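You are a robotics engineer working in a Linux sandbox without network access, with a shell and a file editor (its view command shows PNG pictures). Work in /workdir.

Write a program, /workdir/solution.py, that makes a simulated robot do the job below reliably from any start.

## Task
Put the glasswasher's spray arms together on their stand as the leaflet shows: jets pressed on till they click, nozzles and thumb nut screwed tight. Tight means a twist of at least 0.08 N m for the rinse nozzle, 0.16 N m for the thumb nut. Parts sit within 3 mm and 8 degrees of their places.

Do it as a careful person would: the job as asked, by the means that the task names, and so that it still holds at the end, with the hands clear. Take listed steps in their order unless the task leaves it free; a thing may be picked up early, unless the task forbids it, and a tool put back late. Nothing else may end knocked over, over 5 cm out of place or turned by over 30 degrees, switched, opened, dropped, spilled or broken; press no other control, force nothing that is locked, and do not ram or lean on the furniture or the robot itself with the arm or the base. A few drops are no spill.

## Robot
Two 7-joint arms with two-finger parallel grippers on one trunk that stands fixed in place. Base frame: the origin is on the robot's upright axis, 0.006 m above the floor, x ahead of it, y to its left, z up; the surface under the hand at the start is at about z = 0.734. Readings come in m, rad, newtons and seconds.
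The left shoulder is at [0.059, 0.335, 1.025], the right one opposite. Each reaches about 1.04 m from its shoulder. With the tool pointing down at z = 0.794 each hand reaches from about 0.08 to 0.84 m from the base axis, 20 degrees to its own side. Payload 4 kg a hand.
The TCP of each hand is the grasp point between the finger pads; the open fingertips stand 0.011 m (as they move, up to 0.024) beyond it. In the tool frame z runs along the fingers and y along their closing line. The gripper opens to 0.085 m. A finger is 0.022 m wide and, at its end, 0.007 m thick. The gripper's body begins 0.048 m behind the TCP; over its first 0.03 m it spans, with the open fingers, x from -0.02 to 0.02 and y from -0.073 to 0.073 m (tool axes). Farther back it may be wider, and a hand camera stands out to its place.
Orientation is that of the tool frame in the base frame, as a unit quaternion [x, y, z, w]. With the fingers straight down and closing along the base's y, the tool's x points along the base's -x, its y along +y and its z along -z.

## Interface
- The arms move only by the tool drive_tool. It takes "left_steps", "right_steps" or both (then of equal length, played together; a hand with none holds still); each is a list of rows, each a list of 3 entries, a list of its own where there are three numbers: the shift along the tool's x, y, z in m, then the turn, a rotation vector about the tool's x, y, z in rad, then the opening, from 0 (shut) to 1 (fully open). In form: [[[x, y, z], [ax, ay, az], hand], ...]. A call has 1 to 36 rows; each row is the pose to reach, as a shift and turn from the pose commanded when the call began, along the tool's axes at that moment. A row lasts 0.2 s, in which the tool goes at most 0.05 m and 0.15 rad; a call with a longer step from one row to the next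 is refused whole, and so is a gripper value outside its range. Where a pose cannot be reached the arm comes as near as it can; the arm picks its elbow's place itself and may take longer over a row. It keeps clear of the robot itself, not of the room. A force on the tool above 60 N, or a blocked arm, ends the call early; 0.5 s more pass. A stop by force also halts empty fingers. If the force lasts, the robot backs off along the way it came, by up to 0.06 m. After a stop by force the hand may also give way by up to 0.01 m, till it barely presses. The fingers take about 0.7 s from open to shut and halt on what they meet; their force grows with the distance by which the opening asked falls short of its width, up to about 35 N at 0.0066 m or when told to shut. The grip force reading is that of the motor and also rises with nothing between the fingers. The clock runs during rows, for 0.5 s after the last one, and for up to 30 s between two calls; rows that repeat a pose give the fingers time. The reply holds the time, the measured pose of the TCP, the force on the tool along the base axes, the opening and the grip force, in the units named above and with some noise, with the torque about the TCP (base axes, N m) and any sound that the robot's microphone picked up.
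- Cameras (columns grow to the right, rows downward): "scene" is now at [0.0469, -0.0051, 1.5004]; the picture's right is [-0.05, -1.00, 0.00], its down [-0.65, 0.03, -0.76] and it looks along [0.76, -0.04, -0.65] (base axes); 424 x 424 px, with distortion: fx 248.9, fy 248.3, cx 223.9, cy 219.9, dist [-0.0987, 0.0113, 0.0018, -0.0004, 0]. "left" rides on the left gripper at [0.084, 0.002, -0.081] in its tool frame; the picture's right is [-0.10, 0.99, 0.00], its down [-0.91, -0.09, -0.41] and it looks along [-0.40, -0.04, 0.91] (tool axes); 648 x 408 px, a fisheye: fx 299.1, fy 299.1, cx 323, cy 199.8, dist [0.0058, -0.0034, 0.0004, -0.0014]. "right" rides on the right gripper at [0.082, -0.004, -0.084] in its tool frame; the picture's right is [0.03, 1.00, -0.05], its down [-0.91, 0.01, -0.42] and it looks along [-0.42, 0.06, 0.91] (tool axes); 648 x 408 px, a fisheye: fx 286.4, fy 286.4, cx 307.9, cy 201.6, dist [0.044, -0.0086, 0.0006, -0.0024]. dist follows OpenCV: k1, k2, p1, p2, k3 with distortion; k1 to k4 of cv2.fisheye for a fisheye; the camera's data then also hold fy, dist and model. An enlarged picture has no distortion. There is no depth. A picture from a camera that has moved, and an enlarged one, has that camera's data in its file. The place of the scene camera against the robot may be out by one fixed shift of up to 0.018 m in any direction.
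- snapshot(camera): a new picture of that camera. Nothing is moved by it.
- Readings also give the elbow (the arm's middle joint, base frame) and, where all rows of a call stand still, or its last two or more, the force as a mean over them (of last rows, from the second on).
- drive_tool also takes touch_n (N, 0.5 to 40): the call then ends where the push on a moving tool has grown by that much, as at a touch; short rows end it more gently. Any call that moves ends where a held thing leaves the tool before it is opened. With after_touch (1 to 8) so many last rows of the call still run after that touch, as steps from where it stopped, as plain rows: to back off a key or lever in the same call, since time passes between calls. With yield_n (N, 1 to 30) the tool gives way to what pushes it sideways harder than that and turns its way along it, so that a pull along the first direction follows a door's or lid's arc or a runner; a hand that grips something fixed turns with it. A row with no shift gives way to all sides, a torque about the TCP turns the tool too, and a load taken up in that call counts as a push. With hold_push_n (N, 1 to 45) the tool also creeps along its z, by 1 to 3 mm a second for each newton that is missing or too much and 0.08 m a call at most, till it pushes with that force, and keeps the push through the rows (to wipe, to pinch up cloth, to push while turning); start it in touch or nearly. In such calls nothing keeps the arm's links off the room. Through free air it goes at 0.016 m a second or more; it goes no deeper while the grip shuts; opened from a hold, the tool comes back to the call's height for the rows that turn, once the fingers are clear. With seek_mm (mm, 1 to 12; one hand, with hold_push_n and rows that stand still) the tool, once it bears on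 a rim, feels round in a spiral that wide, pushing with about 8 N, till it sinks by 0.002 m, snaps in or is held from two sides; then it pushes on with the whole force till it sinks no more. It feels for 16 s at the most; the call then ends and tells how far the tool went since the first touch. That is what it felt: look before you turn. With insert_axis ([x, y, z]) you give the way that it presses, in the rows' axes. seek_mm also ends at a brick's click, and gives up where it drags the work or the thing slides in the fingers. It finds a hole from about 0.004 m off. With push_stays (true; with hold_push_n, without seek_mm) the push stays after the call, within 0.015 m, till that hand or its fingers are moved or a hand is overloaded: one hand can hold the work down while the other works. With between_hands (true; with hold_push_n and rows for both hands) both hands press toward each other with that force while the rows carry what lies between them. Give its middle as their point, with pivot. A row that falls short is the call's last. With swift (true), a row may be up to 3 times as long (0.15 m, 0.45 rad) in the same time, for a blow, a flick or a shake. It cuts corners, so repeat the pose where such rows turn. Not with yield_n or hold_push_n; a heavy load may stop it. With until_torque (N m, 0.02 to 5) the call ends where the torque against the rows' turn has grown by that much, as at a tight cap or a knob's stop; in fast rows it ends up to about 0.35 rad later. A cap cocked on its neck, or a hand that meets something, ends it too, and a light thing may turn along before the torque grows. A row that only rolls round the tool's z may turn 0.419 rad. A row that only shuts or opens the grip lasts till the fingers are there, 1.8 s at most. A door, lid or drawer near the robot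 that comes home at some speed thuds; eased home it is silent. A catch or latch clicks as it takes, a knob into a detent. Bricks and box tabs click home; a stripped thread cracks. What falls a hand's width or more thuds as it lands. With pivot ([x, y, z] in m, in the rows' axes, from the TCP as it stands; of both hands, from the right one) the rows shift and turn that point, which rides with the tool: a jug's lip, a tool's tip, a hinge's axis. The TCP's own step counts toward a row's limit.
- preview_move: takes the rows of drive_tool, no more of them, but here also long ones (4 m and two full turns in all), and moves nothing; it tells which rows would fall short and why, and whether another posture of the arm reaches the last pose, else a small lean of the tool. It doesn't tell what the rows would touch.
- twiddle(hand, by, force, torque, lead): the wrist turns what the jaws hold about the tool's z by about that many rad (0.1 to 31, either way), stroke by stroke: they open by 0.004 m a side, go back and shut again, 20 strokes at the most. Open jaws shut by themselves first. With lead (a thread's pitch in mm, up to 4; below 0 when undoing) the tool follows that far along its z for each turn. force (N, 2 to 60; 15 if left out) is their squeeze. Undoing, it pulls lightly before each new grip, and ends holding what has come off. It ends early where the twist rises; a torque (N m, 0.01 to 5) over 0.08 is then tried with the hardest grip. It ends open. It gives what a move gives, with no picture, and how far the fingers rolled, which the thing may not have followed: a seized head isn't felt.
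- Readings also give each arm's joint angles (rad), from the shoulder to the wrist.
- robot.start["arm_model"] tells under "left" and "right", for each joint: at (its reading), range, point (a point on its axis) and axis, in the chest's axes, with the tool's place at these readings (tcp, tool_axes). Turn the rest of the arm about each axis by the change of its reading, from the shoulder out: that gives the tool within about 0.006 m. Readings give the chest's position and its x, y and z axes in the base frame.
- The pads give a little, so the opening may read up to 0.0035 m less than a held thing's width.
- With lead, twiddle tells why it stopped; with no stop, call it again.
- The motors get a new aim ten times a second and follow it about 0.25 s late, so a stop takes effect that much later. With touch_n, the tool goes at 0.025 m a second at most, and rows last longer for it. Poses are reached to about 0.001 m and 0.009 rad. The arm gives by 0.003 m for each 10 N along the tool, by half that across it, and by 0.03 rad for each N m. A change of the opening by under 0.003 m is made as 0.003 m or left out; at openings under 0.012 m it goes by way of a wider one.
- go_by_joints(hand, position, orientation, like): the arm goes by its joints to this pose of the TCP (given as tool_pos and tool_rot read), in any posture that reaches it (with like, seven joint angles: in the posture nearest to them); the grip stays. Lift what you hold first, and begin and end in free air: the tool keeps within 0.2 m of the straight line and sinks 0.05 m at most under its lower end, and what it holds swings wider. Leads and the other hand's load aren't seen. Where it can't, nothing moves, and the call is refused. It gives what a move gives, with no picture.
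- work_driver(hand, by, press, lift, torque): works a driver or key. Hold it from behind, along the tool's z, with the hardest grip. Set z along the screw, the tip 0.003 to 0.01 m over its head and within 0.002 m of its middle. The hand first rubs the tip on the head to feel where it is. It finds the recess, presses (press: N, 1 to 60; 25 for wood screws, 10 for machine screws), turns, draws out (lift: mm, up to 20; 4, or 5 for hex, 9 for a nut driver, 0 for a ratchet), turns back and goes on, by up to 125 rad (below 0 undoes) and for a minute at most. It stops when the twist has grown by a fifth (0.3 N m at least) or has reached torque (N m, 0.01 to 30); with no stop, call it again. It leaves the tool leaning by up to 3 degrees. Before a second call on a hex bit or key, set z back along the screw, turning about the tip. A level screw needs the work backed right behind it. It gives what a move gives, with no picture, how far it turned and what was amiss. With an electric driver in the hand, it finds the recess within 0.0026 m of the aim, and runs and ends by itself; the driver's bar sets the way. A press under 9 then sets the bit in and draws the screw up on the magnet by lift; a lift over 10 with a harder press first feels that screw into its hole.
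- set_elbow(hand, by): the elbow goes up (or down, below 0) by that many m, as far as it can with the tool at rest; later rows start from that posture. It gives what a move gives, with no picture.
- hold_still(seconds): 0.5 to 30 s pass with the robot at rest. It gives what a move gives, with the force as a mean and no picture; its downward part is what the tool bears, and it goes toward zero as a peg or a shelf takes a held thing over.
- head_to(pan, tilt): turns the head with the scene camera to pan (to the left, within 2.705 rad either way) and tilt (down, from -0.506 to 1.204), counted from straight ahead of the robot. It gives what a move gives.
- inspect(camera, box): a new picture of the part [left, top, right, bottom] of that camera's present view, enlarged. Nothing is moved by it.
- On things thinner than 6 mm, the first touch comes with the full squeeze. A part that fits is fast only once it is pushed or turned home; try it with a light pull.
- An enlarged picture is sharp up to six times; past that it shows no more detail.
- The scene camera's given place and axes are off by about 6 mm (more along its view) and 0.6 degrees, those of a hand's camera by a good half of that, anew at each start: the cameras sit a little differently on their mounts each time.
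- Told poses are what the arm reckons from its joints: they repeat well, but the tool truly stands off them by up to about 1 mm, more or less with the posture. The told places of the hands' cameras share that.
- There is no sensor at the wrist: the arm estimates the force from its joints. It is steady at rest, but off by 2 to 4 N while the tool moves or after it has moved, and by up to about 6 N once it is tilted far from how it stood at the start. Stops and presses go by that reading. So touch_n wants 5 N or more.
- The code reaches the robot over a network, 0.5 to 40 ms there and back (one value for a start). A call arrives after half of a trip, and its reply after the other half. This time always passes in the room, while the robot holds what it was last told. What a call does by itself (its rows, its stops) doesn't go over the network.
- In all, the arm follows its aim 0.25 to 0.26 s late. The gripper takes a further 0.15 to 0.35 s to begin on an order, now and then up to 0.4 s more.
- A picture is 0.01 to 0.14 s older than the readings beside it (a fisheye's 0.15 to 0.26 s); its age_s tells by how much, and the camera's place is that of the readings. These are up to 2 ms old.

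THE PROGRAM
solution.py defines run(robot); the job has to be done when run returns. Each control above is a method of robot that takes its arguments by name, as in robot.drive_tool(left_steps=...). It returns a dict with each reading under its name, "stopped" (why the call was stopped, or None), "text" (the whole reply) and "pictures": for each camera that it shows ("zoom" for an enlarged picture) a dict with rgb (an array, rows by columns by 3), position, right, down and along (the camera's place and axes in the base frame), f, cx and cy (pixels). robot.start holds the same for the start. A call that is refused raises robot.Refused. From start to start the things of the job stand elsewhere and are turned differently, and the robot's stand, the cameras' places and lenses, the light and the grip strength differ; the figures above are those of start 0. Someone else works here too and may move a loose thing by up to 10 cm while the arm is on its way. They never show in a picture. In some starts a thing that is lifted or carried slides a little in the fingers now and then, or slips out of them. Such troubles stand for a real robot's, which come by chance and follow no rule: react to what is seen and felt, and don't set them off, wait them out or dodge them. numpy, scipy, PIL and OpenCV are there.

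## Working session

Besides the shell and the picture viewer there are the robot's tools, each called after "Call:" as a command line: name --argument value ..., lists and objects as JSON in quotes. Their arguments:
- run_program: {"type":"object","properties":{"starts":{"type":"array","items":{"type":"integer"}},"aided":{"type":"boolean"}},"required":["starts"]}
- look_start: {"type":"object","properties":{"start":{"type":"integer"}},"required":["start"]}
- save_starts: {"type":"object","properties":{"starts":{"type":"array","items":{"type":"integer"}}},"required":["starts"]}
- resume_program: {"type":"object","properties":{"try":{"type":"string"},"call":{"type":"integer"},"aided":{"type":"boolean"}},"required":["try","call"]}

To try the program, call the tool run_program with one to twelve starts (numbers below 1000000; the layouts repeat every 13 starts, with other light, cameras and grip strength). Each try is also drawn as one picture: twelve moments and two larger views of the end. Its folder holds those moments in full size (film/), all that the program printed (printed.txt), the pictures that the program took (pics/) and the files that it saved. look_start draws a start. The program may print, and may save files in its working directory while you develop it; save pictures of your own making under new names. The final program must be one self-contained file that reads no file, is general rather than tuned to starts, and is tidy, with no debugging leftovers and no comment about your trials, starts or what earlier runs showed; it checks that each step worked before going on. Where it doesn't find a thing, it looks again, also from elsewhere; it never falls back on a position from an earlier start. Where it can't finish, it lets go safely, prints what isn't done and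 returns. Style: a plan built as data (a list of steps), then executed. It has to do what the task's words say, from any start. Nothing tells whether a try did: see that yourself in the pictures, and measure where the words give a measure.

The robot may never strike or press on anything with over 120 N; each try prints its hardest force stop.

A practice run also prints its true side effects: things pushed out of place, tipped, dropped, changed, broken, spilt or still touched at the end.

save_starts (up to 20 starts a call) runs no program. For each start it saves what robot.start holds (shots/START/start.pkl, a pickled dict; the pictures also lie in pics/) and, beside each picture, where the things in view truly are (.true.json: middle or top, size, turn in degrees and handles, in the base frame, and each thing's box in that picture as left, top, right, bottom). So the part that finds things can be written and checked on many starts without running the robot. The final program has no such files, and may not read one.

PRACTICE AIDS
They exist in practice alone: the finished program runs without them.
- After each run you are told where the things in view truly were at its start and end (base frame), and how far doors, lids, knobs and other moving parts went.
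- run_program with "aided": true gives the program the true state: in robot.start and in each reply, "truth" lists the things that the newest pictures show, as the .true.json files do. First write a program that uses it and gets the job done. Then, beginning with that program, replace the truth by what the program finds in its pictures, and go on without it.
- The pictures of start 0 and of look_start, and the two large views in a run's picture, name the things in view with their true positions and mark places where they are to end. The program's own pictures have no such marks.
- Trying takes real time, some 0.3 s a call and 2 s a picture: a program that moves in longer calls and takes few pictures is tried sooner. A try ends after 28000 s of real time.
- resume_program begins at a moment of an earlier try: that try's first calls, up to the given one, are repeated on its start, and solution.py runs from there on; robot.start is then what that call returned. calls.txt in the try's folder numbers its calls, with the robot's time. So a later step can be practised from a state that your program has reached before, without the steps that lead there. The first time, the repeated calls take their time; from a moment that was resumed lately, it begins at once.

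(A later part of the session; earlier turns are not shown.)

```bash
cd /workdir && cat src/h_job.py src/i_plan.py
```

```text
# ---------------------------------------------------------------- the steps of the job

ARM_SAG, EASY_REACH, ROUGHLY = 0.062, 0.82, 0.1
PUSHES = (13, 18, 22, 26, 30, 34, 39, 44)
ON_THE_RIM, RETRIES = 6.5 * MM * Y, (0.8 * MM * X, -0.8 * MM * X)


class Job(Mover):
    """The things that the plan's steps do. Each checks its result and may be called again."""

    def find_trays(self):
        """Finds the trays roughly with the head's camera, before and after the arms draw back."""
        pictures = [self.link.call('snapshot', camera='scene')['pictures']['scene']]
        for arm in self.arms:
            self.park(arm)
        pan, tilt = self.link.robot.start['head pan, tilt']
        for aside in (0, -0.4, 0.4):
            if aside:
                self.link.call('head_to', pan=float(pan + aside), tilt=float(tilt))
                self.link.call('hold_still', seconds=0.5)
            pictures.append(self.link.call('snapshot', camera='scene')['pictures']['scene'])
            views = [View(picture, camera_pose(picture)) for picture in pictures]
            outlines = tray_outlines(views, self.bench.table, 0.4 * heading(self.ahead), 0.75)
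            self.bench.trays = [outline for outline in outlines if norm(outline.mean(axis=0)[:2]) < 1.0][:2]
            if len(self.bench.trays) == 2:
                self.mark_area(self.bench.trays)
                return
        raise Trouble('two trays are not to be seen')

    def outline_tray(self, arm, index):
        """Takes a hand over a tray and measures the tray from there; returns its middle."""
        bench = self.bench
        middle = bench.trays[index].mean(axis=0)
        self.overlook(arm, middle)
        outlines = tray_outlines([arm.look()], bench.table + TRAY_RIM, middle, 0.3)
        if not outlines or norm(outlines[0].mean(axis=0) - middle) > 0.15:
            raise Trouble('a tray is not where it was seen')
        bench.trays[index] = outlines[0]
        self.mark_area(bench.trays)
        return bench.floor(outlines[0].mean(axis=0))

    def calibrate_cameras(self):
        bench = self.bench
        for index in range(len(bench.trays)):
            arm = self.nearest_arm(bench.trays[index].mean(axis=0), self.arms)
            if arm.calibrated:
                continue
            middle, between = self.outline_tray(arm, index), np.mean(bench.trays, axis=(0, 1))
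            view, options = arm.look_at(middle, 0.19), []
            for scale, name in itertools.product([1] if bench.measured else [0.92, 1, 1.08], ('bush', 'wash arm', 'sleeve', 'jet')):
                kind = make_kit(bench.size * scale)[name]
                for score, pose in bench.candidates([view], kind.core, kind.core, kind.colour, middle, 0.15, 2):
                    top = pose @ (kind.height * Z)
                    sights = [way.R @ arm.camera.R[:, 2] for way in self.ways_to_look(arm, top)]
                    if score > 0.4 and sights:
                        worth = 4 * norm(np.std(sights, axis=0)) + 40 * min(kind.radius / scale, 16 * MM) + score
                        options.append((norm(top - between) - worth, name, top))
            if not options:
                raise Trouble('no part is to be seen on a tray')
            self.calibrate(arm, *cheapest(options)[1:])

    def take_stock(self, arm, centre, half):
        """Looks for missing parts in a square of the bench, and more closely at whatever may be one."""
        bench = self.bench
        if not bench.missing():
            return
        view = arm.look_at(centre, half)
        glimpses = bench.glimpses(view, centre, half)
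        while glimpses:
            first = glimpses.pop(0)
            if first.kind not in bench.missing() or bench.taken(first.middle):
                continue
            if first.kind.round:
                alike = [first] + [other for other in glimpses if other.kind.round and norm(other.middle - first.middle) < 12 * MM]
                glimpses = [other for other in glimpses if other not in alike]
                kinds = [kind for kind in bench.missing() if any(other.kind is kind for other in alike)]
                score, part = bench.identify(arm.look_at(first.middle, 40 * MM), kinds, first.middle)
            else:
                score, part = bench.make_out_arm(view, first)
            if score > (KNOWN if part.kind.round else SEEN) and not bench.taken(part.middle):
                bench.loose.append(part)

    def survey_trays(self):
        trays = self.bench.trays
        for index in sorted(range(len(trays)), key=lambda i: self.nearest_arm(trays[i].mean(axis=0)).parked):
            arm = self.nearest_arm(trays[index].mean(axis=0))
            self.take_stock(arm, self.outline_tray(arm, index), 0.19)

    def find_parts(self):
        """Looks over the trays and the stand, and then round them from other sides, till every part is found."""
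        bench, hand = self.bench, min(self.hands, key=lambda arm: arm.parked).pose.p
        middles = [bench.floor(tray.mean(axis=0)) for tray in bench.trays] + [bench.stand.pose.p]
        asides = [ORIGIN] + [0.08 * heading(self.ahead + angle) for angle in (1.8, -1.8)]
        for aside, middle in itertools.product(asides, sorted(middles, key=lambda point: norm(point - hand))):
            if bench.missing():
                arm = self.nearest_arm(middle + aside)
                self.overlook(arm, middle + aside)
                for shift in grid(0.14, 0.14)[::2] if aside.any() else NO_SHIFT:
                    self.take_stock(arm, middle + shift, 0.19)
        if bench.missing():
            raise Trouble('not found: ' + ', '.join(kind.name for kind in bench.missing()))

    def find_stand(self):
        between = np.mean(self.bench.trays, axis=(0, 1))
        for shift in (0, -0.08, 0.08):
            point = between + shift * heading(self.ahead)
            arm = self.nearest_arm(point)
            self.overlook(arm, point)
            if self.bench.find_stand([arm.look_at(point, 0.19)], point, 0.15):
                return
        raise Trouble('the stand is not to be seen')

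    def review(self, arm=None):
        """Looks at the whole assembly from above."""
        point = self.bench.stand.pose.p
        arm = arm or self.nearest_arm(point)
        self.overlook(arm, point, 0.35)
        self.bench.track([arm.look_at(point, 0.17)])

    def shortfall(self, pose):
        """How far the farthest peg or stud would be out of easy reach, with the stand at a pose."""
        seats = pose @ (np.vstack([np.outer(PEGS, X), np.outer(STUDS, Y)]) * self.bench.size)
        distances = [norm((seats - arm.shoulder)[:, :2]) for arm in self.hands]
        return float(np.min(distances, axis=0).max()) - EASY_REACH

    def elbow_room(self, pose):
        """How far the stand's plate would be from the trays, and the wash arm from the loose parts."""
        bench = self.bench
        plate = pose @ (grid(1, 1) * PLATE * bench.size)
        blade = pose @ np.outer(np.linspace(-130, 130, 14), bench.size * X)
        parts = np.vstack([part.points for part in bench.loose if part.kind.round] + [np.full((1, 3), 9.0)])[::3]
        return (-max(inside(tray, corner) for tray in bench.trays for corner in plate),
                norm((parts[:, None] - blade)[..., :2]).min())

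    def slide_stand(self, shift):
        bench = self.bench
        if 'wash arm' in bench.fitted:
            arm = self.shove_arm(bench.fitted['wash arm'], shift, 0)
        else:
            grips = [upright(50 * MM * Z, yaw) @ Pose(10 * MM * X) for yaw in np.arange(0, 2 * math.pi, 0.3)]
            arm = self.shove(bench.stand, grips, 2 * bench.stand.kind.radius, shift, 0)
        self.review(arm)

    def shove_arm(self, part, shift, angle):
        places, width, low = BAR_GRIPS[part.kind.name]
        size = self.bench.size
        grips = [upright(np.array([side * x, 0, low]) * size, yaw)
                 for x in (places if angle else places[:1]) for side in (-1, 1) for yaw in (0, math.pi)]
        return self.shove(part, grips, width * size, shift, angle)

    def keep_stand_near(self):
        """Slides the stand nearer if it has been moved out of reach."""
        bench = self.bench
        pose, table = bench.stand.pose, convex(np.vstack(bench.trays))
        if self.shortfall(pose) < 30 * MM:
            return
        least, options = min(8 * MM, self.elbow_room(pose)[0] - MM), []
        for shift in grid(0.12, 0.01):
            plate, blade = self.elbow_room(pose + shift)
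            if min(plate, self.elbow_room(pose + shift / 2)[0]) > least:
                lacks = np.array([2 * self.shortfall(pose + shift), 4 * (55 * MM - inside(table, pose.p + shift)),
                                  25 * MM - plate, 50 * MM - blade])
                options.append((norm(shift) + 2 * lacks.clip(min=0).sum(), shift))
        if norm(cheapest(options)[1]) > 15 * MM:
            self.slide_stand(cheapest(options)[1])

    def true_up(self, tolerance=0.05):
        """Swings the spray arms to the directions that the leaflet shows."""
        bench = self.bench
        for _ in range(7):
            arms = [part for part in bench.fitted.values() if part.seat and not part.kind.round]
            angles = [wrap(bench.stand.pose.yaw + part.seat.yaw - part.pose.yaw, math.pi) for part in arms]
            if max(map(abs, angles), default=0) < tolerance:
                return
            worst = int(np.argmax(np.abs(angles)))
            self.review(self.shove_arm(arms[worst], ORIGIN, np.clip(angles[worst], -0.8, 0.8)))
        raise Trouble('the spray arms do not stay as the leaflet shows')

    def set_right(self, parts):
        """Takes one of the parts to a free spot and stands it up, or lays it so that it can be stood up next."""
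        bench, grasps = self.bench, []
        for part in parts:
            goals = []
            for room, spot in bench.free_spots(part):
                arm = self.nearest_arm(spot)
                cost, outward = norm(spot - part.pose.p) / 0.15 + (50 * MM / room) ** 2, arm.bearing(spot)
                ready = outward + math.pi * (norm((spot - arm.shoulder)[:2]) > 0.58)
                ways = [(30 * tilt ** 2, outward + yaw, tilt) for yaw in np.arange(8) * math.pi / 4 for tilt in (0, 0.2, 0.37)]
                ways += [(40 + 30 * tilt ** 2, ready, LYING + tilt) for tilt in (0, 0.2, 0.37)]
                goals += [(cost + extra, upright(spot, yaw) @ part.kind.rest(tilt)) for extra, yaw, tilt in ways]
            grasps.append(self.choose_grasp(part, self.tipping_holds(part), goals, 30 * MM))
        grasp = cheapest(grasps)
        if not grasp:
            bench.loose = []
            raise Trouble('no hand can get at the part')
        self.pick(grasp)
        self.set_down(grasp.arm, grasp.goal)
        bench.loose.remove(grasp.part)

    def fetch(self, seat):
        """Takes up a part for a seat. Returns the arm and the part's heading on the stand."""
        bench, kind = self.bench, self.bench.kit[seat.kind]
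        self.keep_stand_near()
        home, low_on_spindle = bench.point(seat, seat.z), seat.on == 'stand' and seat.z < 100
        goals = [(150 * drop + (0 if kind.round or step % 12 == 0 else 8 + abs(wrap(step, 12))),
                  upright(home + drop * Z, bench.stand.pose.yaw + seat.yaw + step * math.pi / 12))
                 for step in range(24) for drop in ((0, 20 * MM, 35 * MM) if low_on_spindle else (0,))]
        holds = self.holds(kind, 0.5 if seat.z < 50 and low_on_spindle else 0.15)
        headroom = (seat.tip - seat.z) * bench.size + 20 * MM
        for _ in range(5):
            self.find_parts()
            parts = [part for part in bench.loose if part.kind is kind]
            grasp = cheapest(self.choose_grasp(part, holds, goals, headroom) for part in parts if part.tilt < 0.3)
            if grasp:
                self.pick(grasp)
                return grasp.arm, grasp.goal.yaw - bench.stand.pose.yaw
            self.set_right(parts if kind.round else [])
        raise Trouble(f'no hand can take a {seat.kind} to its place')

    def study(self, arm, where, pose_at):
        """Takes two pictures of a point of the assembly, from about where the hand is to work on it."""
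        bench, part, views = self.bench, arm.held, []
        for wide in (True, False):
            point = where()
            self.travel(arm, self.viewpoint(arm, pose_at(point), point, views))
            marks = bench.assembly().skin[:, 0] if wide else point + 30 * MM * spokes(8)
            if part:
                view = arm.look(np.vstack([marks, part.middle + (part.kind.radius + 12 * MM) * spokes(8)]))
                bench.check_held(part, view)
                views.append(view.behind(part.kind.shape.at(part.pose)))
            else:
                views.append(arm.look(marks))
            (bench.track if wide else bench.track_arms)(views)
        return views

    def sagged(self, seat, tip):
        """The pose of the tip of a peg or stud once its arm, which is loose on the spindle, is pressed down."""
        if not seat.x:
            return Pose(tip)
        arm, size = self.bench.fitted[seat.on], self.bench.size
        outward = np.sign(seat.x) * heading(arm.pose.yaw)
        drop = max(0.0, tip[2] - arm.pose.p[2] - (seat.tip - ARM_SAG * abs(seat.x)) * size)
        way = (seat.tip * size - arm.kind.height / 2) / abs(seat.x * size) * outward - Z
        return Pose(tip + drop * way, turn(ARM_SAG * np.cross(Z, outward)))

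    def offer(self, arm, seat, yaw, aside):
        """Lines the held part up over its seat and lowers it as far as it goes or as the hand has room to.

        Returns the pose that the hand came down from, and the height of the seat's tip.
        """
        bench, part = self.bench, arm.held

        def pose_at(point):
            return upright(point, bench.stand.pose.yaw + yaw) @ part.local.inverse

        views = self.study(arm, lambda: bench.point(seat, seat.tip), pose_at)
        seen = bench.sight(bench.fitted[seat.on], bench.point(seat, seat.tip), views)
        tip = self.sagged(seat, seen)
        mouth = tip @ pose_at(ORIGIN) @ Pose(aside)
        over, goal = mouth + (seen[2] - tip.p[2] + 12 * MM) * Z, mouth + (seat.z - seat.tip) * bench.size * Z
        if seat.x or seat.thread:
            goal += -8 * MM * Z
        else:
            goal = self.clear_of(goal + MM * Z, finger_shape(arm.gap + PLAY) + arm.wrist, bench.obstacles(part), 1.5 * MM)
        self.carry(arm, over)
        arm.tuck(arm.line(over, goal))
        arm.glide(over + -6 * MM * Z)
        arm.glide(over + -9 * MM * Z)
        arm.bear_on(goal)
        return over, tip.p[2]

    def work_on(self, arm, seat, yaw):
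        """Offers the held part till it has gone down over the tip of its seat, or withstands a light pull.

        A threaded part goes on by so little that the tip's height is felt first, with the part's rim.
        """
        part, felt = arm.held, None
        for aside in [ON_THE_RIM] * bool(seat.thread) + [ORIGIN, *RETRIES]:
            over, seen = self.offer(arm, seat, yaw, aside)
            if aside is ON_THE_RIM:
                felt = part.pose.p[2]
            if (felt or seen) - part.pose.p[2] > seat.engaged * self.bench.size:
                return
            down = arm.pose
            arm.drive(arm.line(arm.aim, over, 4 * MM))
            if arm.lag < -3.5 * MM:
                arm.drive(arm.line(arm.aim, down, 4 * MM))
                return
        raise Trouble(f'the {seat.kind} does not go on')

    def lower_on(self, arm, seat, yaw):
        """Puts the held part on its seat. If it slips out right over the seat, it may well be on."""
        try:
            self.work_on(arm, seat, yaw)
        except Trouble:
            if not arm.empty or norm((arm.held.pose.p - self.bench.point(seat, seat.tip))[:2]) > 12 * MM:
                raise

    def leave(self, arm, seat):
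        """Lets go of a part on its seat and looks whether it sits there."""
        bench, part, parent = self.bench, arm.held, self.bench.fitted[seat.on]
        place = np.array([seat.x, 0, seat.z + seat.thread]) * bench.size
        self.let_go(arm, parent, parent.pose @ upright(place, part.pose.yaw - parent.pose.yaw))
        bench.loose.remove(part)
        bench.fitted[seat.name], part.seat = part, seat
        self.draw_off(arm, part)
        self.see_seated(arm, part)

    def draw_off(self, arm, part):
        """Takes the open fingers straight up off a fitted part."""
        top = max(self.bench.point(part.seat, part.seat.tip)[2], part.pose.p[2] + part.kind.height)
        arm.lift(max(5 * MM, top + 34 * MM - arm.pose.p[2]), 10 * MM)

    def see_seated(self, arm, part):
        """Notes whether a part has gone down to its seat or to the start of its thread, and else where it stuck."""
        seat, size = part.seat, self.bench.size
        height = self.check_seat(arm, seat, seat.thread * size + 3 * MM)
        part.seated = part.fast or height < seat.thread * size + 3 * MM
        part.local.p[2] = seat.z * size + (seat.thread * size if part.seated else height)

    def ease_down(self, part):
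        """Takes hold again of a round part that has stuck over its seat, and lowers it."""
        seat, width = part.seat, 2 * part.kind.radius
        arm, hold, _ = self.choose_stance(part, lambda lean: grip_pose(width, lean, 4 * MM), width + PLAY, 0)
        self.close_in(arm, hold + self.stand_over(arm, part, hold, width + PLAY))
        arm.shut_on(width)
        arm.feel(hold + self.bench.point(seat, seat.z) + part.kind.height * Z)
        arm.open(width + PLAY)
        self.draw_off(arm, part)
        self.see_seated(arm, part)

    def check_seat(self, arm, seat, limit):
        """How far a part stands over its seat, from as many views as it takes to see it under the limit."""
        bench, part = self.bench, self.bench.fitted[seat.name]
        views, heights = [], []
        arm.open(FULL_GAP)
        for slant in (0.45, 0.5, 0.55):
            self.travel(arm, self.viewpoint(arm, arm.aim, part.pose @ (part.kind.height * Z), views, slant))
            views.append(arm.look(bench.assembly().skin[:, 0]))
            bench.track(views)
            heights += bench.heights_on(seat, views)
            if heights and heights[-1] < limit:
                break
        if heights:
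            return heights[-1]
        if not part.fast:
            del bench.fitted[seat.name]
        raise Trouble(f'the {part.kind.name} is not to be seen on its seat')

    def put_on(self, seat):
        """Puts a part on the spindle, or loosely on its thread."""
        fitted = self.bench.fitted
        if seat.name not in fitted:
            arm, yaw = self.fetch(seat)
            self.lower_on(arm, seat, yaw)
            self.leave(arm, seat)
        elif not fitted[seat.name].seated:
            self.see_seated(self.nearest_arm(self.bench.stand.pose.p), fitted[seat.name])
        part = fitted[seat.name]
        if not part.seated and part.kind.round:
            self.ease_down(part)
        if not part.seated:
            raise Trouble(f'the {part.kind.name} has not gone down to its seat')
        self.true_up(ROUGHLY)

    def press(self, arm, seat, clicks):
        """Pushes on a jet harder and harder till a click is heard, then eases off; tells whether it came.

        Out beyond the stand's plate the push is aimed inward, so that the stand does not tip.
        """
        bench, start = self.bench, arm.pose
        inward = heading(bearing(bench.stand.pose.p - bench.point(seat, 0)))
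        way = unit((0.45 if abs(seat.x) > PLATE[0] else ARM_SAG) * inward - Z)
        for force in PUSHES:
            if self.link.clicks > clicks or start.p[2] - arm.pose.p[2] > 10 * MM:
                break
            arm.push(way, force, 4)
        arm.push(way, 4, 7)
        arm.aim = arm.pose + 3 * MM * way
        return self.link.clicks > clicks

    def click_on(self, seat):
        """Presses a jet on to its peg till it clicks: in the grip, or else with the shut fingertips."""
        bench = self.bench
        if seat.name not in bench.fitted:
            arm, yaw = self.fetch(seat)
            clicks = self.link.clicks
            self.lower_on(arm, seat, yaw)
            arm.held.fast = not arm.empty and self.press(arm, seat, clicks)
            self.leave(arm, seat)
        jet = bench.fitted[seat.name]
        if not jet.fast:
            arm, hold, _ = self.choose_stance(jet, lambda lean: push_pose(lean, jet.kind.height + 4 * MM), 0, 0)
            top = self.stand_over(arm, jet, hold, 0)
            clicks = self.link.clicks
            arm.feel(hold + (top - 22 * MM * Z))
            jet.fast = self.press(arm, seat, clicks)
            arm.lift(30 * MM, 5 * MM)
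            self.check_seat(arm, seat, 3 * MM)
            if not jet.fast:
                raise Trouble('the jet does not click')
        self.true_up(ROUGHLY)

    def stand_over(self, arm, part, hold, gap):
        """Takes a hand over a fitted part; returns the middle of the part's top."""
        top = part.kind.height * Z
        arm.open(FULL_GAP / 2)
        views = self.study(arm, lambda: part.pose @ top, lambda point: hold + point)
        seen = self.bench.sight(part, part.pose @ top, views)
        arm.open(gap)
        self.carry(arm, hold + (seen + top + 2 * MM * Z))
        return seen

    def stroke(self, arm, part, start, axis, swing, sink):
        """Turns a part clockwise in a light grip, which slips when it is home, and swings back open."""
        width, shares = 2 * part.kind.radius, np.linspace(0, 1, math.ceil(swing / 0.13) + 1)
        arm.opening = width - 4 * MM
        arm.follow([start.turned(-share * swing * Z, axis) + -share * sink * Z for share in shares])
        if arm.reading('gripper_force') < 6:
            raise Trouble(f'the {part.kind.name} is not between the fingers')
        arm.opening = width + 9 * MM
        arm.follow([arm.aim] + [start.turned(-share * swing * Z, axis) + -sink * Z for share in shares[-2::-1]])

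    def try_twist(self, arm, part, axis, swing):
        """Turns a part a little in the hardest grip; returns the torque that it withstood.

        On a spray arm, which turns freely, the torque also shows as a sideways force.
        """
        start, width = arm.aim, 2 * part.kind.radius
        to_middle = [start.turned(-angle * Z, axis) for angle in np.arange(0, swing / 2, 0.13)]
        arm.follow(to_middle)
        arm.shut_on(width)
        arm.drive([to_middle[-1].turned(-angle * Z, axis) for angle in (0.08, 0.16, 0.24)])
        wound = arm.load
        arm.open(width + 9 * MM)
        force, torque = wound - arm.load
        arm.follow(to_middle[::-1])
        if part.seat.x:
            torque = (torque + np.cross(force, axis - self.bench.stand.pose.p)) / 2
        return torque[2]

    def screw_tight(self, seat):
        """Turns a nozzle or the nut down its thread till it withstands well over the torque asked for."""
        self.put_on(seat)
        bench, part = self.bench, self.bench.fitted[seat.name]
        if part.fast:
            return
        home, gap = np.array([seat.x, 0, seat.z]) * bench.size, 2 * part.kind.radius + PLAY
        travel, lead = max(0.0, part.local.p[2] - home[2]), seat.pitch * bench.size
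        arm, hold, swing = self.choose_stance(part, lambda lean: grip_pose(gap - PLAY, lean, 4 * MM), gap, travel / lead + 1)
        top = self.stand_over(arm, part, hold, gap)
        turning = [(hold + top).turned(-angle * Z, top) for angle in np.arange(0.1, swing + 0.05, 0.1)]
        self.close_in(arm, hold + top, turning)
        swing = min(swing, max(0.6, 0.1 * arm.clear_run(arm.angles, turning)))
        sink, tight = lead * swing / (2 * math.pi), False
        for sunk in np.arange(0, travel + 2.5 * lead, sink):
            self.stroke(arm, part, hold + (top - min(sunk, travel) * Z), top, swing, np.clip(travel - sunk, 0, sink))
            if sunk + sink > travel + 0.2 * lead and self.try_twist(arm, part, top, swing) > 1.7 * seat.torque:
                tight = True
                break
        arm.lift(travel + part.kind.height + 12 * MM, 8 * MM)
        part.local = upright(home)
        height = self.check_seat(arm, seat, 2 * MM)
        part.fast = tight and height < 3 * MM
        if not part.fast:
            part.local += height * Z
            raise Trouble(f'the {part.kind.name} is not screwed home')
        self.true_up(ROUGHLY)

    def free_hands(self):
        """Puts back what a hand holds, and takes it up over the work."""
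        for arm in self.arms:
            if not arm.empty:
                self.set_down(arm, arm.held.came_from)
            if arm.held in self.bench.loose:
                self.bench.loose.remove(arm.held)
            arm.held = None
            arm.open(max(arm.opening, arm.gap + PLAY / 2))
            self.rise(arm)

    def withdraw(self):
        self.free_hands()
        for arm in self.arms:
            self.park(arm)

    def recover(self):
        """Frees the hands after a trouble; whatever may have shifted is looked at anew."""
        bench, hands = self.bench, [arm.pose.p for arm in self.arms if not arm.parked]
        self.free_hands()
        bench.loose = [part for part in bench.loose if all(norm((part.pose.p - hand)[:2]) > 0.13 for hand in hands)]
        if bench.fitted:
            self.review()


# ---------------------------------------------------------------- the plan

Seat = namedtuple('Seat', 'name kind on x z tip engaged yaw thread pitch torque', defaults=(0.0,) * 4)
Step = namedtuple('Step', 'words action arguments', defaults=((),))

LOWER_BUSH = Seat('lower bush', 'bush', 'stand', 0, 20, SPINDLE_TIP, 40)
WASH_ARM = Seat('wash arm', 'wash arm', 'stand', 0, 34, SPINDLE_TIP, 40)
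JETS = [Seat(f'jet {i + 1}', 'jet', 'wash arm', x, PEG_FOOT, PEG_TIP, 3.5) for i, x in enumerate(PEGS)]
SLEEVE = Seat('sleeve', 'sleeve', 'stand', 0, 58, SPINDLE_TIP, 40)
RINSE_ARM = Seat('rinse arm', 'rinse arm', 'stand', 0, 88, SPINDLE_TIP, 25, math.pi / 2)
NOZZLES = [Seat(f'nozzle {i + 1}', 'nozzle', 'rinse arm', x, STUD_FOOT, STUD_TIP, 2.5, thread=3, pitch=1.0, torque=0.08)
           for i, x in enumerate(STUDS)]
UPPER_BUSH = Seat('upper bush', 'bush', 'stand', 0, 108, SPINDLE_TIP, 20)
NUT = Seat('thumb nut', 'nut', 'stand', 0, 124, SPINDLE_TIP, 2.2, thread=8, pitch=1.25, torque=0.16)

PLAN = [
    Step('find the trays', Job.find_trays),
    Step('calibrate the hand cameras', Job.calibrate_cameras),
    Step('find the parts', Job.survey_trays),
    Step('find the stand', Job.find_stand),
    *[Step(f'put on the {seat.name}', Job.put_on, (seat,)) for seat in (LOWER_BUSH, WASH_ARM)],
    *[Step(f'click on {seat.name}', Job.click_on, (seat,)) for seat in JETS],
    *[Step(f'put on the {seat.name}', Job.put_on, (seat,)) for seat in (SLEEVE, RINSE_ARM)],
    *[Step(f'put on {seat.name}', Job.put_on, (seat,)) for seat in NOZZLES],
    *[Step(f'screw {seat.name} tight', Job.screw_tight, (seat,)) for seat in NOZZLES],
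    *[Step(f'put on the {seat.name}', Job.put_on, (seat,)) for seat in (UPPER_BUSH, NUT)],
    Step('screw the thumb nut tight', Job.screw_tight, (NUT,)),
    Step('set the arms as the leaflet shows', Job.true_up),
]
WITHDRAW = Step('take the hands clear', Job.withdraw)
ATTEMPTS = 7


def carry_out(job, step):
    """Does one step, with a fresh start after each trouble; tells whether it got done."""
    for attempt in range(ATTEMPTS):
        try:
            if attempt and step is not WITHDRAW:
                job.recover()
            step.action(job, *step.arguments)
            return True
        except Trouble as trouble:
            print(f'{step.words}: {trouble}')
    return False


def run(robot):
    job = Job(robot)
    left = list(itertools.dropwhile(lambda step: carry_out(job, step), PLAN))
    left += [] if carry_out(job, WITHDRAW) else [WITHDRAW]
    print('Not done: ' + '; '.join(step.words for step in left) if left else 'The spray arms are assembled.')
```

```bash
cd /workdir && cat src/f_bench.py src/c_kit.py
```

```text
# ---------------------------------------------------------------- what is known of the bench

TABLE_GUESS, TRAY_FLOOR, TRAY_RIM = 0.74, 4 * MM, 15 * MM
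TILE, FINE = 42 * MM, 1.5 * MM
NO_SHIFT = np.zeros((1, 3))
GLIMPSED, ARM_SEEN, SEEN, STAND_SEEN, KNOWN, PLAIN = 0.18, 0.22, 0.3, 0.33, 0.42, 0.6


def tray_outlines(views, height, centre, half):
    """Corners of the green patches of a tray's size on a level plane, the most tray-like first."""
    step = 3 * MM
    points = np.r_[centre[:2], height] + grid(half, step)
    side = math.isqrt(len(points))
    green = np.zeros((side, side), np.float32)
    for view in views:
        green = np.maximum(green, sample(view.colour('green'), view.pixels(points).reshape(side, side, 2)))
    mask = cv2.morphologyEx(np.uint8(green > 0.5), cv2.MORPH_OPEN, np.ones((3, 3)))
    mask = cv2.morphologyEx(mask, cv2.MORPH_CLOSE, np.ones((15, 15)))
    outlines = []
    for contour in cv2.findContours(mask, cv2.RETR_EXTERNAL, cv2.CHAIN_APPROX_NONE)[0]:
        if 0.02 < cv2.contourArea(contour) * step ** 2 < 0.2:
            corners = cv2.boxPoints(cv2.minAreaRect(contour))[:, ::-1] * step + points[0, :2]
            outlines.append(np.c_[corners, [height] * 4])
    return sorted(outlines, key=lambda outline: norm(outline.mean(axis=0)[:2] - centre[:2]))


class Bench:
    """The table, the trays, the stand and the parts, as far as they have been seen."""

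    def __init__(self):
        self.table, self.size, self.measured = TABLE_GUESS, MM, False
        self.kit = make_kit(self.size)
        self.trays, self.loose, self.fitted = [], [], {}

    @property
    def stand(self):
        return self.fitted['stand']

    @property
    def things(self):
        return self.loose + list(self.fitted.values())

    @property
    def overhead(self):
        """A height of the TCP at which the hand passes over all the work."""
        return self.table + 0.22

    def floor(self, point):
        """The point of the table or of a tray under a point."""
        in_tray = any(inside(tray, point) > 0 for tray in self.trays)
        return np.r_[point[:2], self.table + TRAY_FLOOR * in_tray]

    def ground(self, point):
        """Like floor, but on the stand's plate where the point is over that."""
        on_plate = self.fitted and (abs(self.stand.pose.inverse @ point) < PLATE * self.size)[:2].all()
        return self.floor(point) + (PLATE[2] * self.size if on_plate else 0) * Z

    def taken(self, point):
        """Whether a known thing is at a point."""
        return any(thing.kind.shape.distance(thing.pose.inverse @ point[None]) < 4 * MM for thing in self.things)

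    def free_spots(self, part):
        """A few places in the trays, well apart, with room to set a part down, as (room, point)."""
        obstacles, spots = self.obstacles(part), []
        points = [self.floor(point) for tray in self.trays for point in tray.mean(axis=0) + grid(0.16, 0.02)
                  if inside(tray, point) > 0]
        for room, point in ranked([(norm((obstacles - point)[:, :2]).min(), point) for point in points], best_first=True):
            if room > 35 * MM and all(norm(point - other) > 0.07 for _, other in spots):
                spots.append((room, point))
        return spots

    def obstacles(self, *left_out):
        """Points on everything that a hand could meet."""
        points = [thing.points for thing in self.things if thing not in left_out]
        for tray in self.trays:
            inner = tray + 5 * MM * unit(tray.mean(axis=0) - tray)
            for a, b in zip(inner, np.roll(inner, 1, axis=0)):
                points.append(np.linspace(a, b, 45) * [1, 1, 0] + (self.table + TRAY_RIM) * Z)
        return np.vstack(points + [np.empty((0, 3))])

    def assembly(self, *left_out):
        """The stand with what is on it, in the base frame."""
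        return sum((thing.kind.shape.at(thing.pose) for thing in self.fitted.values() if thing not in left_out), Shape())

    def point(self, seat, height):
        """A point on the axis of a seat."""
        return self.fitted[seat.on].pose @ (np.array([seat.x, 0, height]) * self.size)

    def missing(self):
        names = [thing.kind.name for thing in self.things]
        return [kind for kind in self.kit.values() if kind.colour and names.count(kind.name) < kind.count]

    def candidates(self, views, core, shape, colour, centre, half, keep):
        """Fits of an upright thing anywhere in a square of the bench, best first."""
        poses = [Pose(self.floor(centre + shift)) for shift in grid(half, TILE)]
        slack = [2 * MM, 2 * MM, 0.5 * MM if self.measured else 6 * MM, 0, 0]
        found = search(views, core, poses, grid(TILE / 2, FINE), FINE, slack + [0], colour, keep, 10 * MM)
        if shape is not core:
            yaws = np.arange(0, math.pi, 0.025)
            found = [search(views, shape, [upright(pose.p, yaw) for yaw in yaws], NO_SHIFT, 2 * FINE,
                            slack + [0.03], colour, 2)[0] for _, pose in found]
        return ranked(found, best_first=True)

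    def glimpses(self, view, centre, half):
        """What may be missing parts in a square of the bench, the likeliest first."""
        view, found = view.behind(self.assembly()), []
        for kind in self.missing():
            fits = self.candidates([view], kind.core, kind.shape, kind.colour, centre, half, kind.count + 3)
            found += [(score, Thing(kind, pose)) for score, pose in fits if score > GLIMPSED]
        return [thing for _, thing in ranked(found, best_first=True)]

    def resting(self, view, kind, point, tilt):
        """The best fit of a round part that rests near a point, tipped by an angle, as (score, thing)."""
        rest, turnable = kind.rest(tilt), 0 < tilt < HEAD_DOWN
        shape, shifts = kind.shape.at(rest), grid(12 * MM, MM)
        slack = [2 * MM, 2 * MM, 0.5 * MM, 0, 0, 0.15 * turnable]
        poses = [upright(self.ground(point), yaw) for yaw in (np.arange(0, 2 * math.pi, 0.35) if turnable else [0])]
        score, pose = best_of(search([view], shape, [pose], shifts, MM, slack, kind.colour, 1)[0] for pose in poses)
        return score * ramp(view.share_shown(shape, pose), 0.3, 0.8), Thing(kind, pose @ rest)

    def identify(self, view, kinds, point):
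        """Which round part rests near a point, and which way up, as (score, thing)."""
        view = view.behind(self.assembly())
        ways = [(kind, tilt) for kind in kinds for tilt in (0, *kind.tilts)]
        fits = [self.resting(view, kind, point, tilt) for kind, tilt in ways if tilt in (0, HEAD_DOWN)]
        if best_of(fits)[0] < PLAIN:
            fits += [self.resting(view, kind, point, tilt) for kind, tilt in ways if tilt not in (0, HEAD_DOWN)]
        return best_of((score * (0.9 if abs(thing.tilt - PROPPED) < 0.1 else 1), thing) for score, thing in fits)

    def make_out_arm(self, view, part):
        """A spray arm that was glimpsed, which may be propped on something, as (score, thing)."""
        view, kind = view.behind(self.assembly()), part.kind
        poses = [part.pose @ Pose(R=turn(pitch * Y)) + lift * MM * unit(view.pose.p - part.pose.p)
                 for lift in (0, 7, 14, 24) for pitch in (-0.14, -0.07, 0, 0.07, 0.14)]
        slack = [3 * MM, 3 * MM, 5 * MM, 0.05, 0.05, 0.03]
        score, pose = search([view], kind.shape, poses, grid(6 * MM, FINE), FINE, slack, kind.colour, 5)[0]
        return best_of([(match([view], kind.shape, part.pose, kind.colour), part), (score - 0.08, Thing(kind, pose))])

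    def check_loose(self, part, view):
        """Makes sure from close by that a loose part lies where it was seen."""
        kind, attitude = part.kind, Pose(R=part.pose.R)
        slack = [2 * MM, 2 * MM, 0.4 * MM, 0, 0, 0.1 * math.sin(part.tilt) if kind.round else 0.03]
        score, pose = search([view.behind(self.assembly())], kind.shape.at(attitude), [Pose(part.pose.p)],
                             grid(6 * MM, MM), MM, slack, kind.colour, 2)[0]
        if score < SEEN:
            self.loose.remove(part)
            raise Trouble(f'the {kind.name} is not where it was seen')
        part.pose = pose @ attitude

    def check_held(self, part, view):
        """Finds how a part lies in the fingers."""
        kind, pose = part.kind, part.pose
        shifts = grid(6 * MM, MM)[:, [0, 2, 1]] @ pose.R.T
        poses = [pose.turned(pitch * pose.R[:, 1], part.middle) for pitch in (0, -0.12, 0.12)]
        yaw = 0 if kind.round else 0.05
        kept = fit([view], kind.shape, pose, [MM, 0.5 * MM, 0.3 * MM, 0.003, 0.01, yaw])
        kept_score = match([view], kind.shape, kept)
        score, slid = search([view], kind.shape, poses, shifts, MM, [3 * MM, 0.5 * MM, 3 * MM, 0.01, 0.1, yaw])[0]
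        if max(score, kept_score) < SEEN:
            raise Trouble(f'the {kind.name} cannot be made out in the fingers')
        part.pose = slid if score > kept_score + 0.04 else kept

    def stack(self):
        """The round things on the spindle, in the stand's frame."""
        return sum((thing.kind.core.at(Pose(thing.local.p)) for thing in self.fitted.values()
                    if thing.parent and thing.parent is self.stand), Shape())

    def find_stand(self, views, centre, half):
        """Looks for the stand in a square of the bench; tells whether it is there."""
        kind, stack = self.kit['stand'], self.stack()
        score, pose = self.candidates(views, kind.core + stack, kind.shape + stack, None, centre, half, 5)[0]
        if score > STAND_SEEN:
            stand = self.fitted.setdefault('stand', Thing(kind, pose))
            stand.pose = upright(pose.p, stand.pose.yaw + wrap(pose.yaw - stand.pose.yaw, math.pi))
        return score > STAND_SEEN

    def track(self, views):
        """Brings the poses of the stand and of the arms on it up to date."""
        stand = self.stand
        shape = stand.kind.shape + self.stack()
        on_axis = [thing for thing in self.fitted.values() if thing is stand or (thing.parent is stand and thing.kind.round)]
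        past_arms = [view.behind(self.assembly(*on_axis)) for view in views]
        poses = [upright(self.floor(stand.pose.p), stand.pose.yaw + yaw) for yaw in np.linspace(-0.2, 0.2, 11)]
        score, pose = search(past_arms, shape, poses, grid(8 * MM, 2 * MM), 2 * MM, [3 * MM, 3 * MM, 0.2 * MM, 0, 0, 0.03], keep=2)[0]
        if score > SEEN:
            stand.pose = pose
        elif not self.find_stand(views, stand.pose.p, 0.13):
            raise Trouble('the stand is not where it was seen')
        self.track_arms(views)

    def track_arms(self, views):
        for arm in self.fitted.values():
            if arm.parent is self.stand and not arm.kind.round:
                self.track_arm(arm, views)

    def track_arm(self, arm, views):
        riders = [thing for thing in self.fitted.values() if thing.parent is arm]
        shape = sum((thing.kind.shape.at(thing.local) for thing in riders), arm.kind.shape)
        shape.skin = arm.kind.shape.skin
        views = [view.behind(self.assembly(arm, *riders)) for view in views]
        foot, middle = self.stand.pose @ (arm.seat.z * self.size * Z), arm.kind.height / 2 * Z
        for swing in (0.15, math.pi / 2):
            poses = [upright(foot + middle, arm.pose.yaw + yaw) @ Pose(R=turn(tilt * Y)) @ Pose(-middle)
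                     for yaw in np.arange(-swing, swing, 0.025) for tilt in (-0.06, 0, 0.06)]
            slack = [0.5 * MM, 0.5 * MM, 0.5 * MM, 0.02, 0.04, 0.03]
            score, pose = search(views, shape, poses, NO_SHIFT, 2 * FINE, slack, arm.kind.colour, 3)[0]
            if score > ARM_SEEN:
                arm.pose = pose
                return
        raise Trouble(f'the {arm.kind.name} cannot be made out on the stand')

    def sight(self, thing, point, views):
        """The place of a point of a fitted thing, from the edges next to it."""
        views = [view.behind(self.assembly(thing)) for view in views]
        local = thing.pose.inverse @ point
        return fit(views, thing.kind.shape.near(local, 28 * MM), thing.pose, [MM, MM, MM, 0, 0, 0], (0.7, 0.3)) @ local

    def heights_on(self, seat, views):
        """How far over its seat a part is seen on the seat's axis: a list, empty if it is not there."""
        kind, parent = self.kit[seat.kind], self.fitted[seat.on]
        riders = [thing for thing in self.fitted.values() if thing.rides_on(self.fitted.get(seat.name))]
        views = [view.behind(self.assembly(*riders)) for view in views]
        home = Pose(self.point(seat, seat.z), parent.pose.R)
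        poses = [home @ Pose(height * Z) for height in np.arange(0, (seat.tip - seat.z + 1) * self.size, 2 * MM)]
        score, pose = search(views, kind.core, poses, grid(MM, MM), MM, [0.4 * MM, 0.4 * MM, 2 * MM, 0.02, 0.02, 0], kind.colour, 3)[0]
        return [(home.inverse @ pose.p)[2]] if score > SEEN else []


# ---------------------------------------------------------------- the kit and the hand

BORE, SPINDLE_TIP = 7.3, 136
PEGS, PEG_FOOT, PEG_TIP = (120, 65, -65, -120), 18, 27
STUDS, STUD_FOOT, STUD_TIP = (95, -95), 14, 22
BAR_GRIPS = {'wash arm': ((44, 92), 27, 4), 'rinse arm': ((44, 62), 13, 3)}
PLATE = np.array([75, 60, 12])
PROPPED, LYING, ON_SPOUT, HEAD_DOWN = 0.5, math.pi / 2, 2.55, math.pi
TILTS = {'bush': (PROPPED, LYING), 'sleeve': (PROPPED, LYING), 'nut': (PROPPED, LYING, HEAD_DOWN),
         'jet': (PROPPED, LYING, HEAD_DOWN), 'nozzle': (PROPPED, LYING, ON_SPOUT, HEAD_DOWN)}

Hold = namedtuple('Hold', 'pose width')


class Kind:
    """A sort of part: a round core and, for the arms and the stand, a body that gives it a direction."""

    def __init__(self, name, colour, count, radius, height, core, body, size):
        self.name, self.colour, self.count, self.round = name, colour, count, body is None
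        self.radius, self.height, self.tilts = radius * size, height * size, TILTS.get(name, ())
        self.core = core.at(Pose(), size)
        self.shape = self.core if self.round else (core + body).at(Pose(), size)

    def rest(self, tilt):
        """The part's pose on the floor over the origin, with its top tipped toward x."""
        pose = Pose(R=turn(tilt * Y)) @ Pose(-self.height / 2 * Z)
        return pose + -(pose @ self.shape.edges[:, 0])[:, 2].min() * Z


def pin(foot, tip, x=0.0):
    return post(3.8, foot, tip, 0.8, x=x)


def make_kit(size):
    """The kinds of part by name. Their proportions are in mm; size is the length of one such mm."""
    blade = [(132.4, -12), (139.8, -5.7), (139.8, 5.7), (132.4, 12), (0, 15)]
    wash = bar(blade + [(-x, -y) for x, y in blade], 1, 16.8)
    rinse = bar(rectangle(116.8, 6.2), 0.5, 12.6)
    spindle = post(21, 12, 20, 1) + post(7, 20, 124, 1.2) + post(4, 124, SPINDLE_TIP, 1)
    spout = ring(4.9, 16) + ring(3.1, 21) + ring(1, 21) + Shape(hulls=post(3.4, 16, 20.5).hulls)
    kinds = [
        ('stand', None, 1, 7, SPINDLE_TIP, spindle, bar(rectangle(*PLATE[:2]), 0, PLATE[2], 0.8)),
        ('wash arm', 'blue', 1, 25, 24, post(25, 0, 24, 0.6, BORE),
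         sum((pin(PEG_FOOT, PEG_TIP, x) for x in PEGS), wash)),
        ('rinse arm', 'steel', 1, 18, 20, post(18, 0, 20, 0.6, BORE),
         sum((pin(STUD_FOOT, STUD_TIP, x) for x in STUDS), rinse)),
        ('bush', 'white', 2, 16, 14, post(16, 0, 14, 0.6, BORE), None),
        ('sleeve', 'black', 1, 12.5, 30, post(12.5, 0, 30, 0.6, BORE), None),
        ('nut', 'black', 1, 17, 20, post(16.9, 0, 20, 0.9) + socket(4.4), None),
        ('jet', 'yellow', 4, 9, 18, post(9, 0, 18, 1) + ring(2, 18) + socket(4.2), None),
        ('nozzle', 'brass', 2, 10.4, 21, post(10.3, 0, 16, 0.9) + spout + socket(4.4), None),
    ]
    return {kind[0]: Kind(*kind, size) for kind in kinds}


FULL_GAP, PAD_HALF, FINGER_LINK = 85 * MM, 11 * MM, 57.2 * MM


def fingertip(gap):
    """How far the fingertips stand beyond the TCP at an opening."""
    return 24.3 * MM - FINGER_LINK + math.sqrt(FINGER_LINK ** 2 - (gap / 2 - 5 * MM) ** 2)


def finger_shape(gap):
    half, tip = gap / 2 / MM, fingertip(gap) / MM
    shape = block((-20, 20), (-63 - half / 4, 63 + half / 4), (-95, -48))
    for side in (-1, 1):
        for width, inner, outer, zs in ((11, half, half + 7.5, (tip - 20, tip)),
                                        (13.5, half, half + 16, (tip - 38, tip - 18)),
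                                        (19.5, min(half, 14), half + 32, (-48, tip - 38))):
            shape += block((-width, width), sorted((side * inner, side * outer)), zs)
    return shape.at(Pose(), MM)


def wrist_shape(camera):
    x, y, z = camera / MM
    blocks = [((-30, 30), (-40, 40), (-105, -88)), ((-38, 38), (-38, 38), (-150, -105)),
              ((-55, -28), (-25, 25), (-124, -89)), ((38, x + 20), (y - 25, y + 25), (-125, z + 2)),
              ((-46, 82), (-46, 46), (-175, -147)), ((-46, 46), (-50, 50), (-350, -175))]
    return sum((block(*b) for b in blocks), Shape()).at(Pose(), MM)


def grip_pose(width, lean, lowest=3 * MM):
    """The tool round an upright axis through the origin, its lowest corner at the given height."""
    axes = tool_axes(0, lean)
    tip = np.array([8 * MM * math.sin(lean), 0, lowest + PAD_HALF * abs(math.sin(lean))])
    return Pose(tip - fingertip(width) * axes[:, 2], axes)


def push_pose(lean, lowest):
    """The shut tool with the lowest part of its fingertips over the origin."""
    return grip_pose(0, lean, lowest) + (6 * MM if lean else 0) * math.cos(2 * lean) * X


class Thing:
    """A part or the stand. It lies loose, or rides on a parent: another thing or an arm."""

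    def __init__(self, kind, pose):
        self.kind, self.local, self.parent, self.seat = kind, pose, None, None
        self.came_from, self.seated, self.fast = pose, False, False

    @property
    def pose(self):
        return self.parent.pose @ self.local if self.parent else self.local

    @pose.setter
    def pose(self, pose):
        self.local = self.parent.pose.inverse @ pose if self.parent else pose

    @property
    def points(self):
        return self.pose @ self.kind.shape.skin[:, 0]

    @property
    def middle(self):
        return self.pose @ (self.kind.height / 2 * Z)

    @property
    def tilt(self):
        return math.acos(np.clip(self.pose.R[2, 2], -1, 1))

    def likenesses(self):
        """The poses in which the thing would be just the same."""
        if not self.kind.round or math.sin(self.tilt) < 0.1:
            count = 24 if self.kind.round else 2
            return [self.pose @ upright(ORIGIN, 2 * math.pi * i / count) for i in range(count)]
        either_end = HEAD_DOWN not in self.kind.tilts and abs(self.tilt - LYING) < 0.1
        return [self.pose] + [self.pose.turned(math.pi * Z, self.middle)] * either_end

    def attach(self, parent, pose=None):
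        pose = pose or self.pose
        self.parent = parent
        self.pose = pose

    def rides_on(self, other):
        return self is other or (isinstance(self.parent, Thing) and self.parent.rides_on(other))
```

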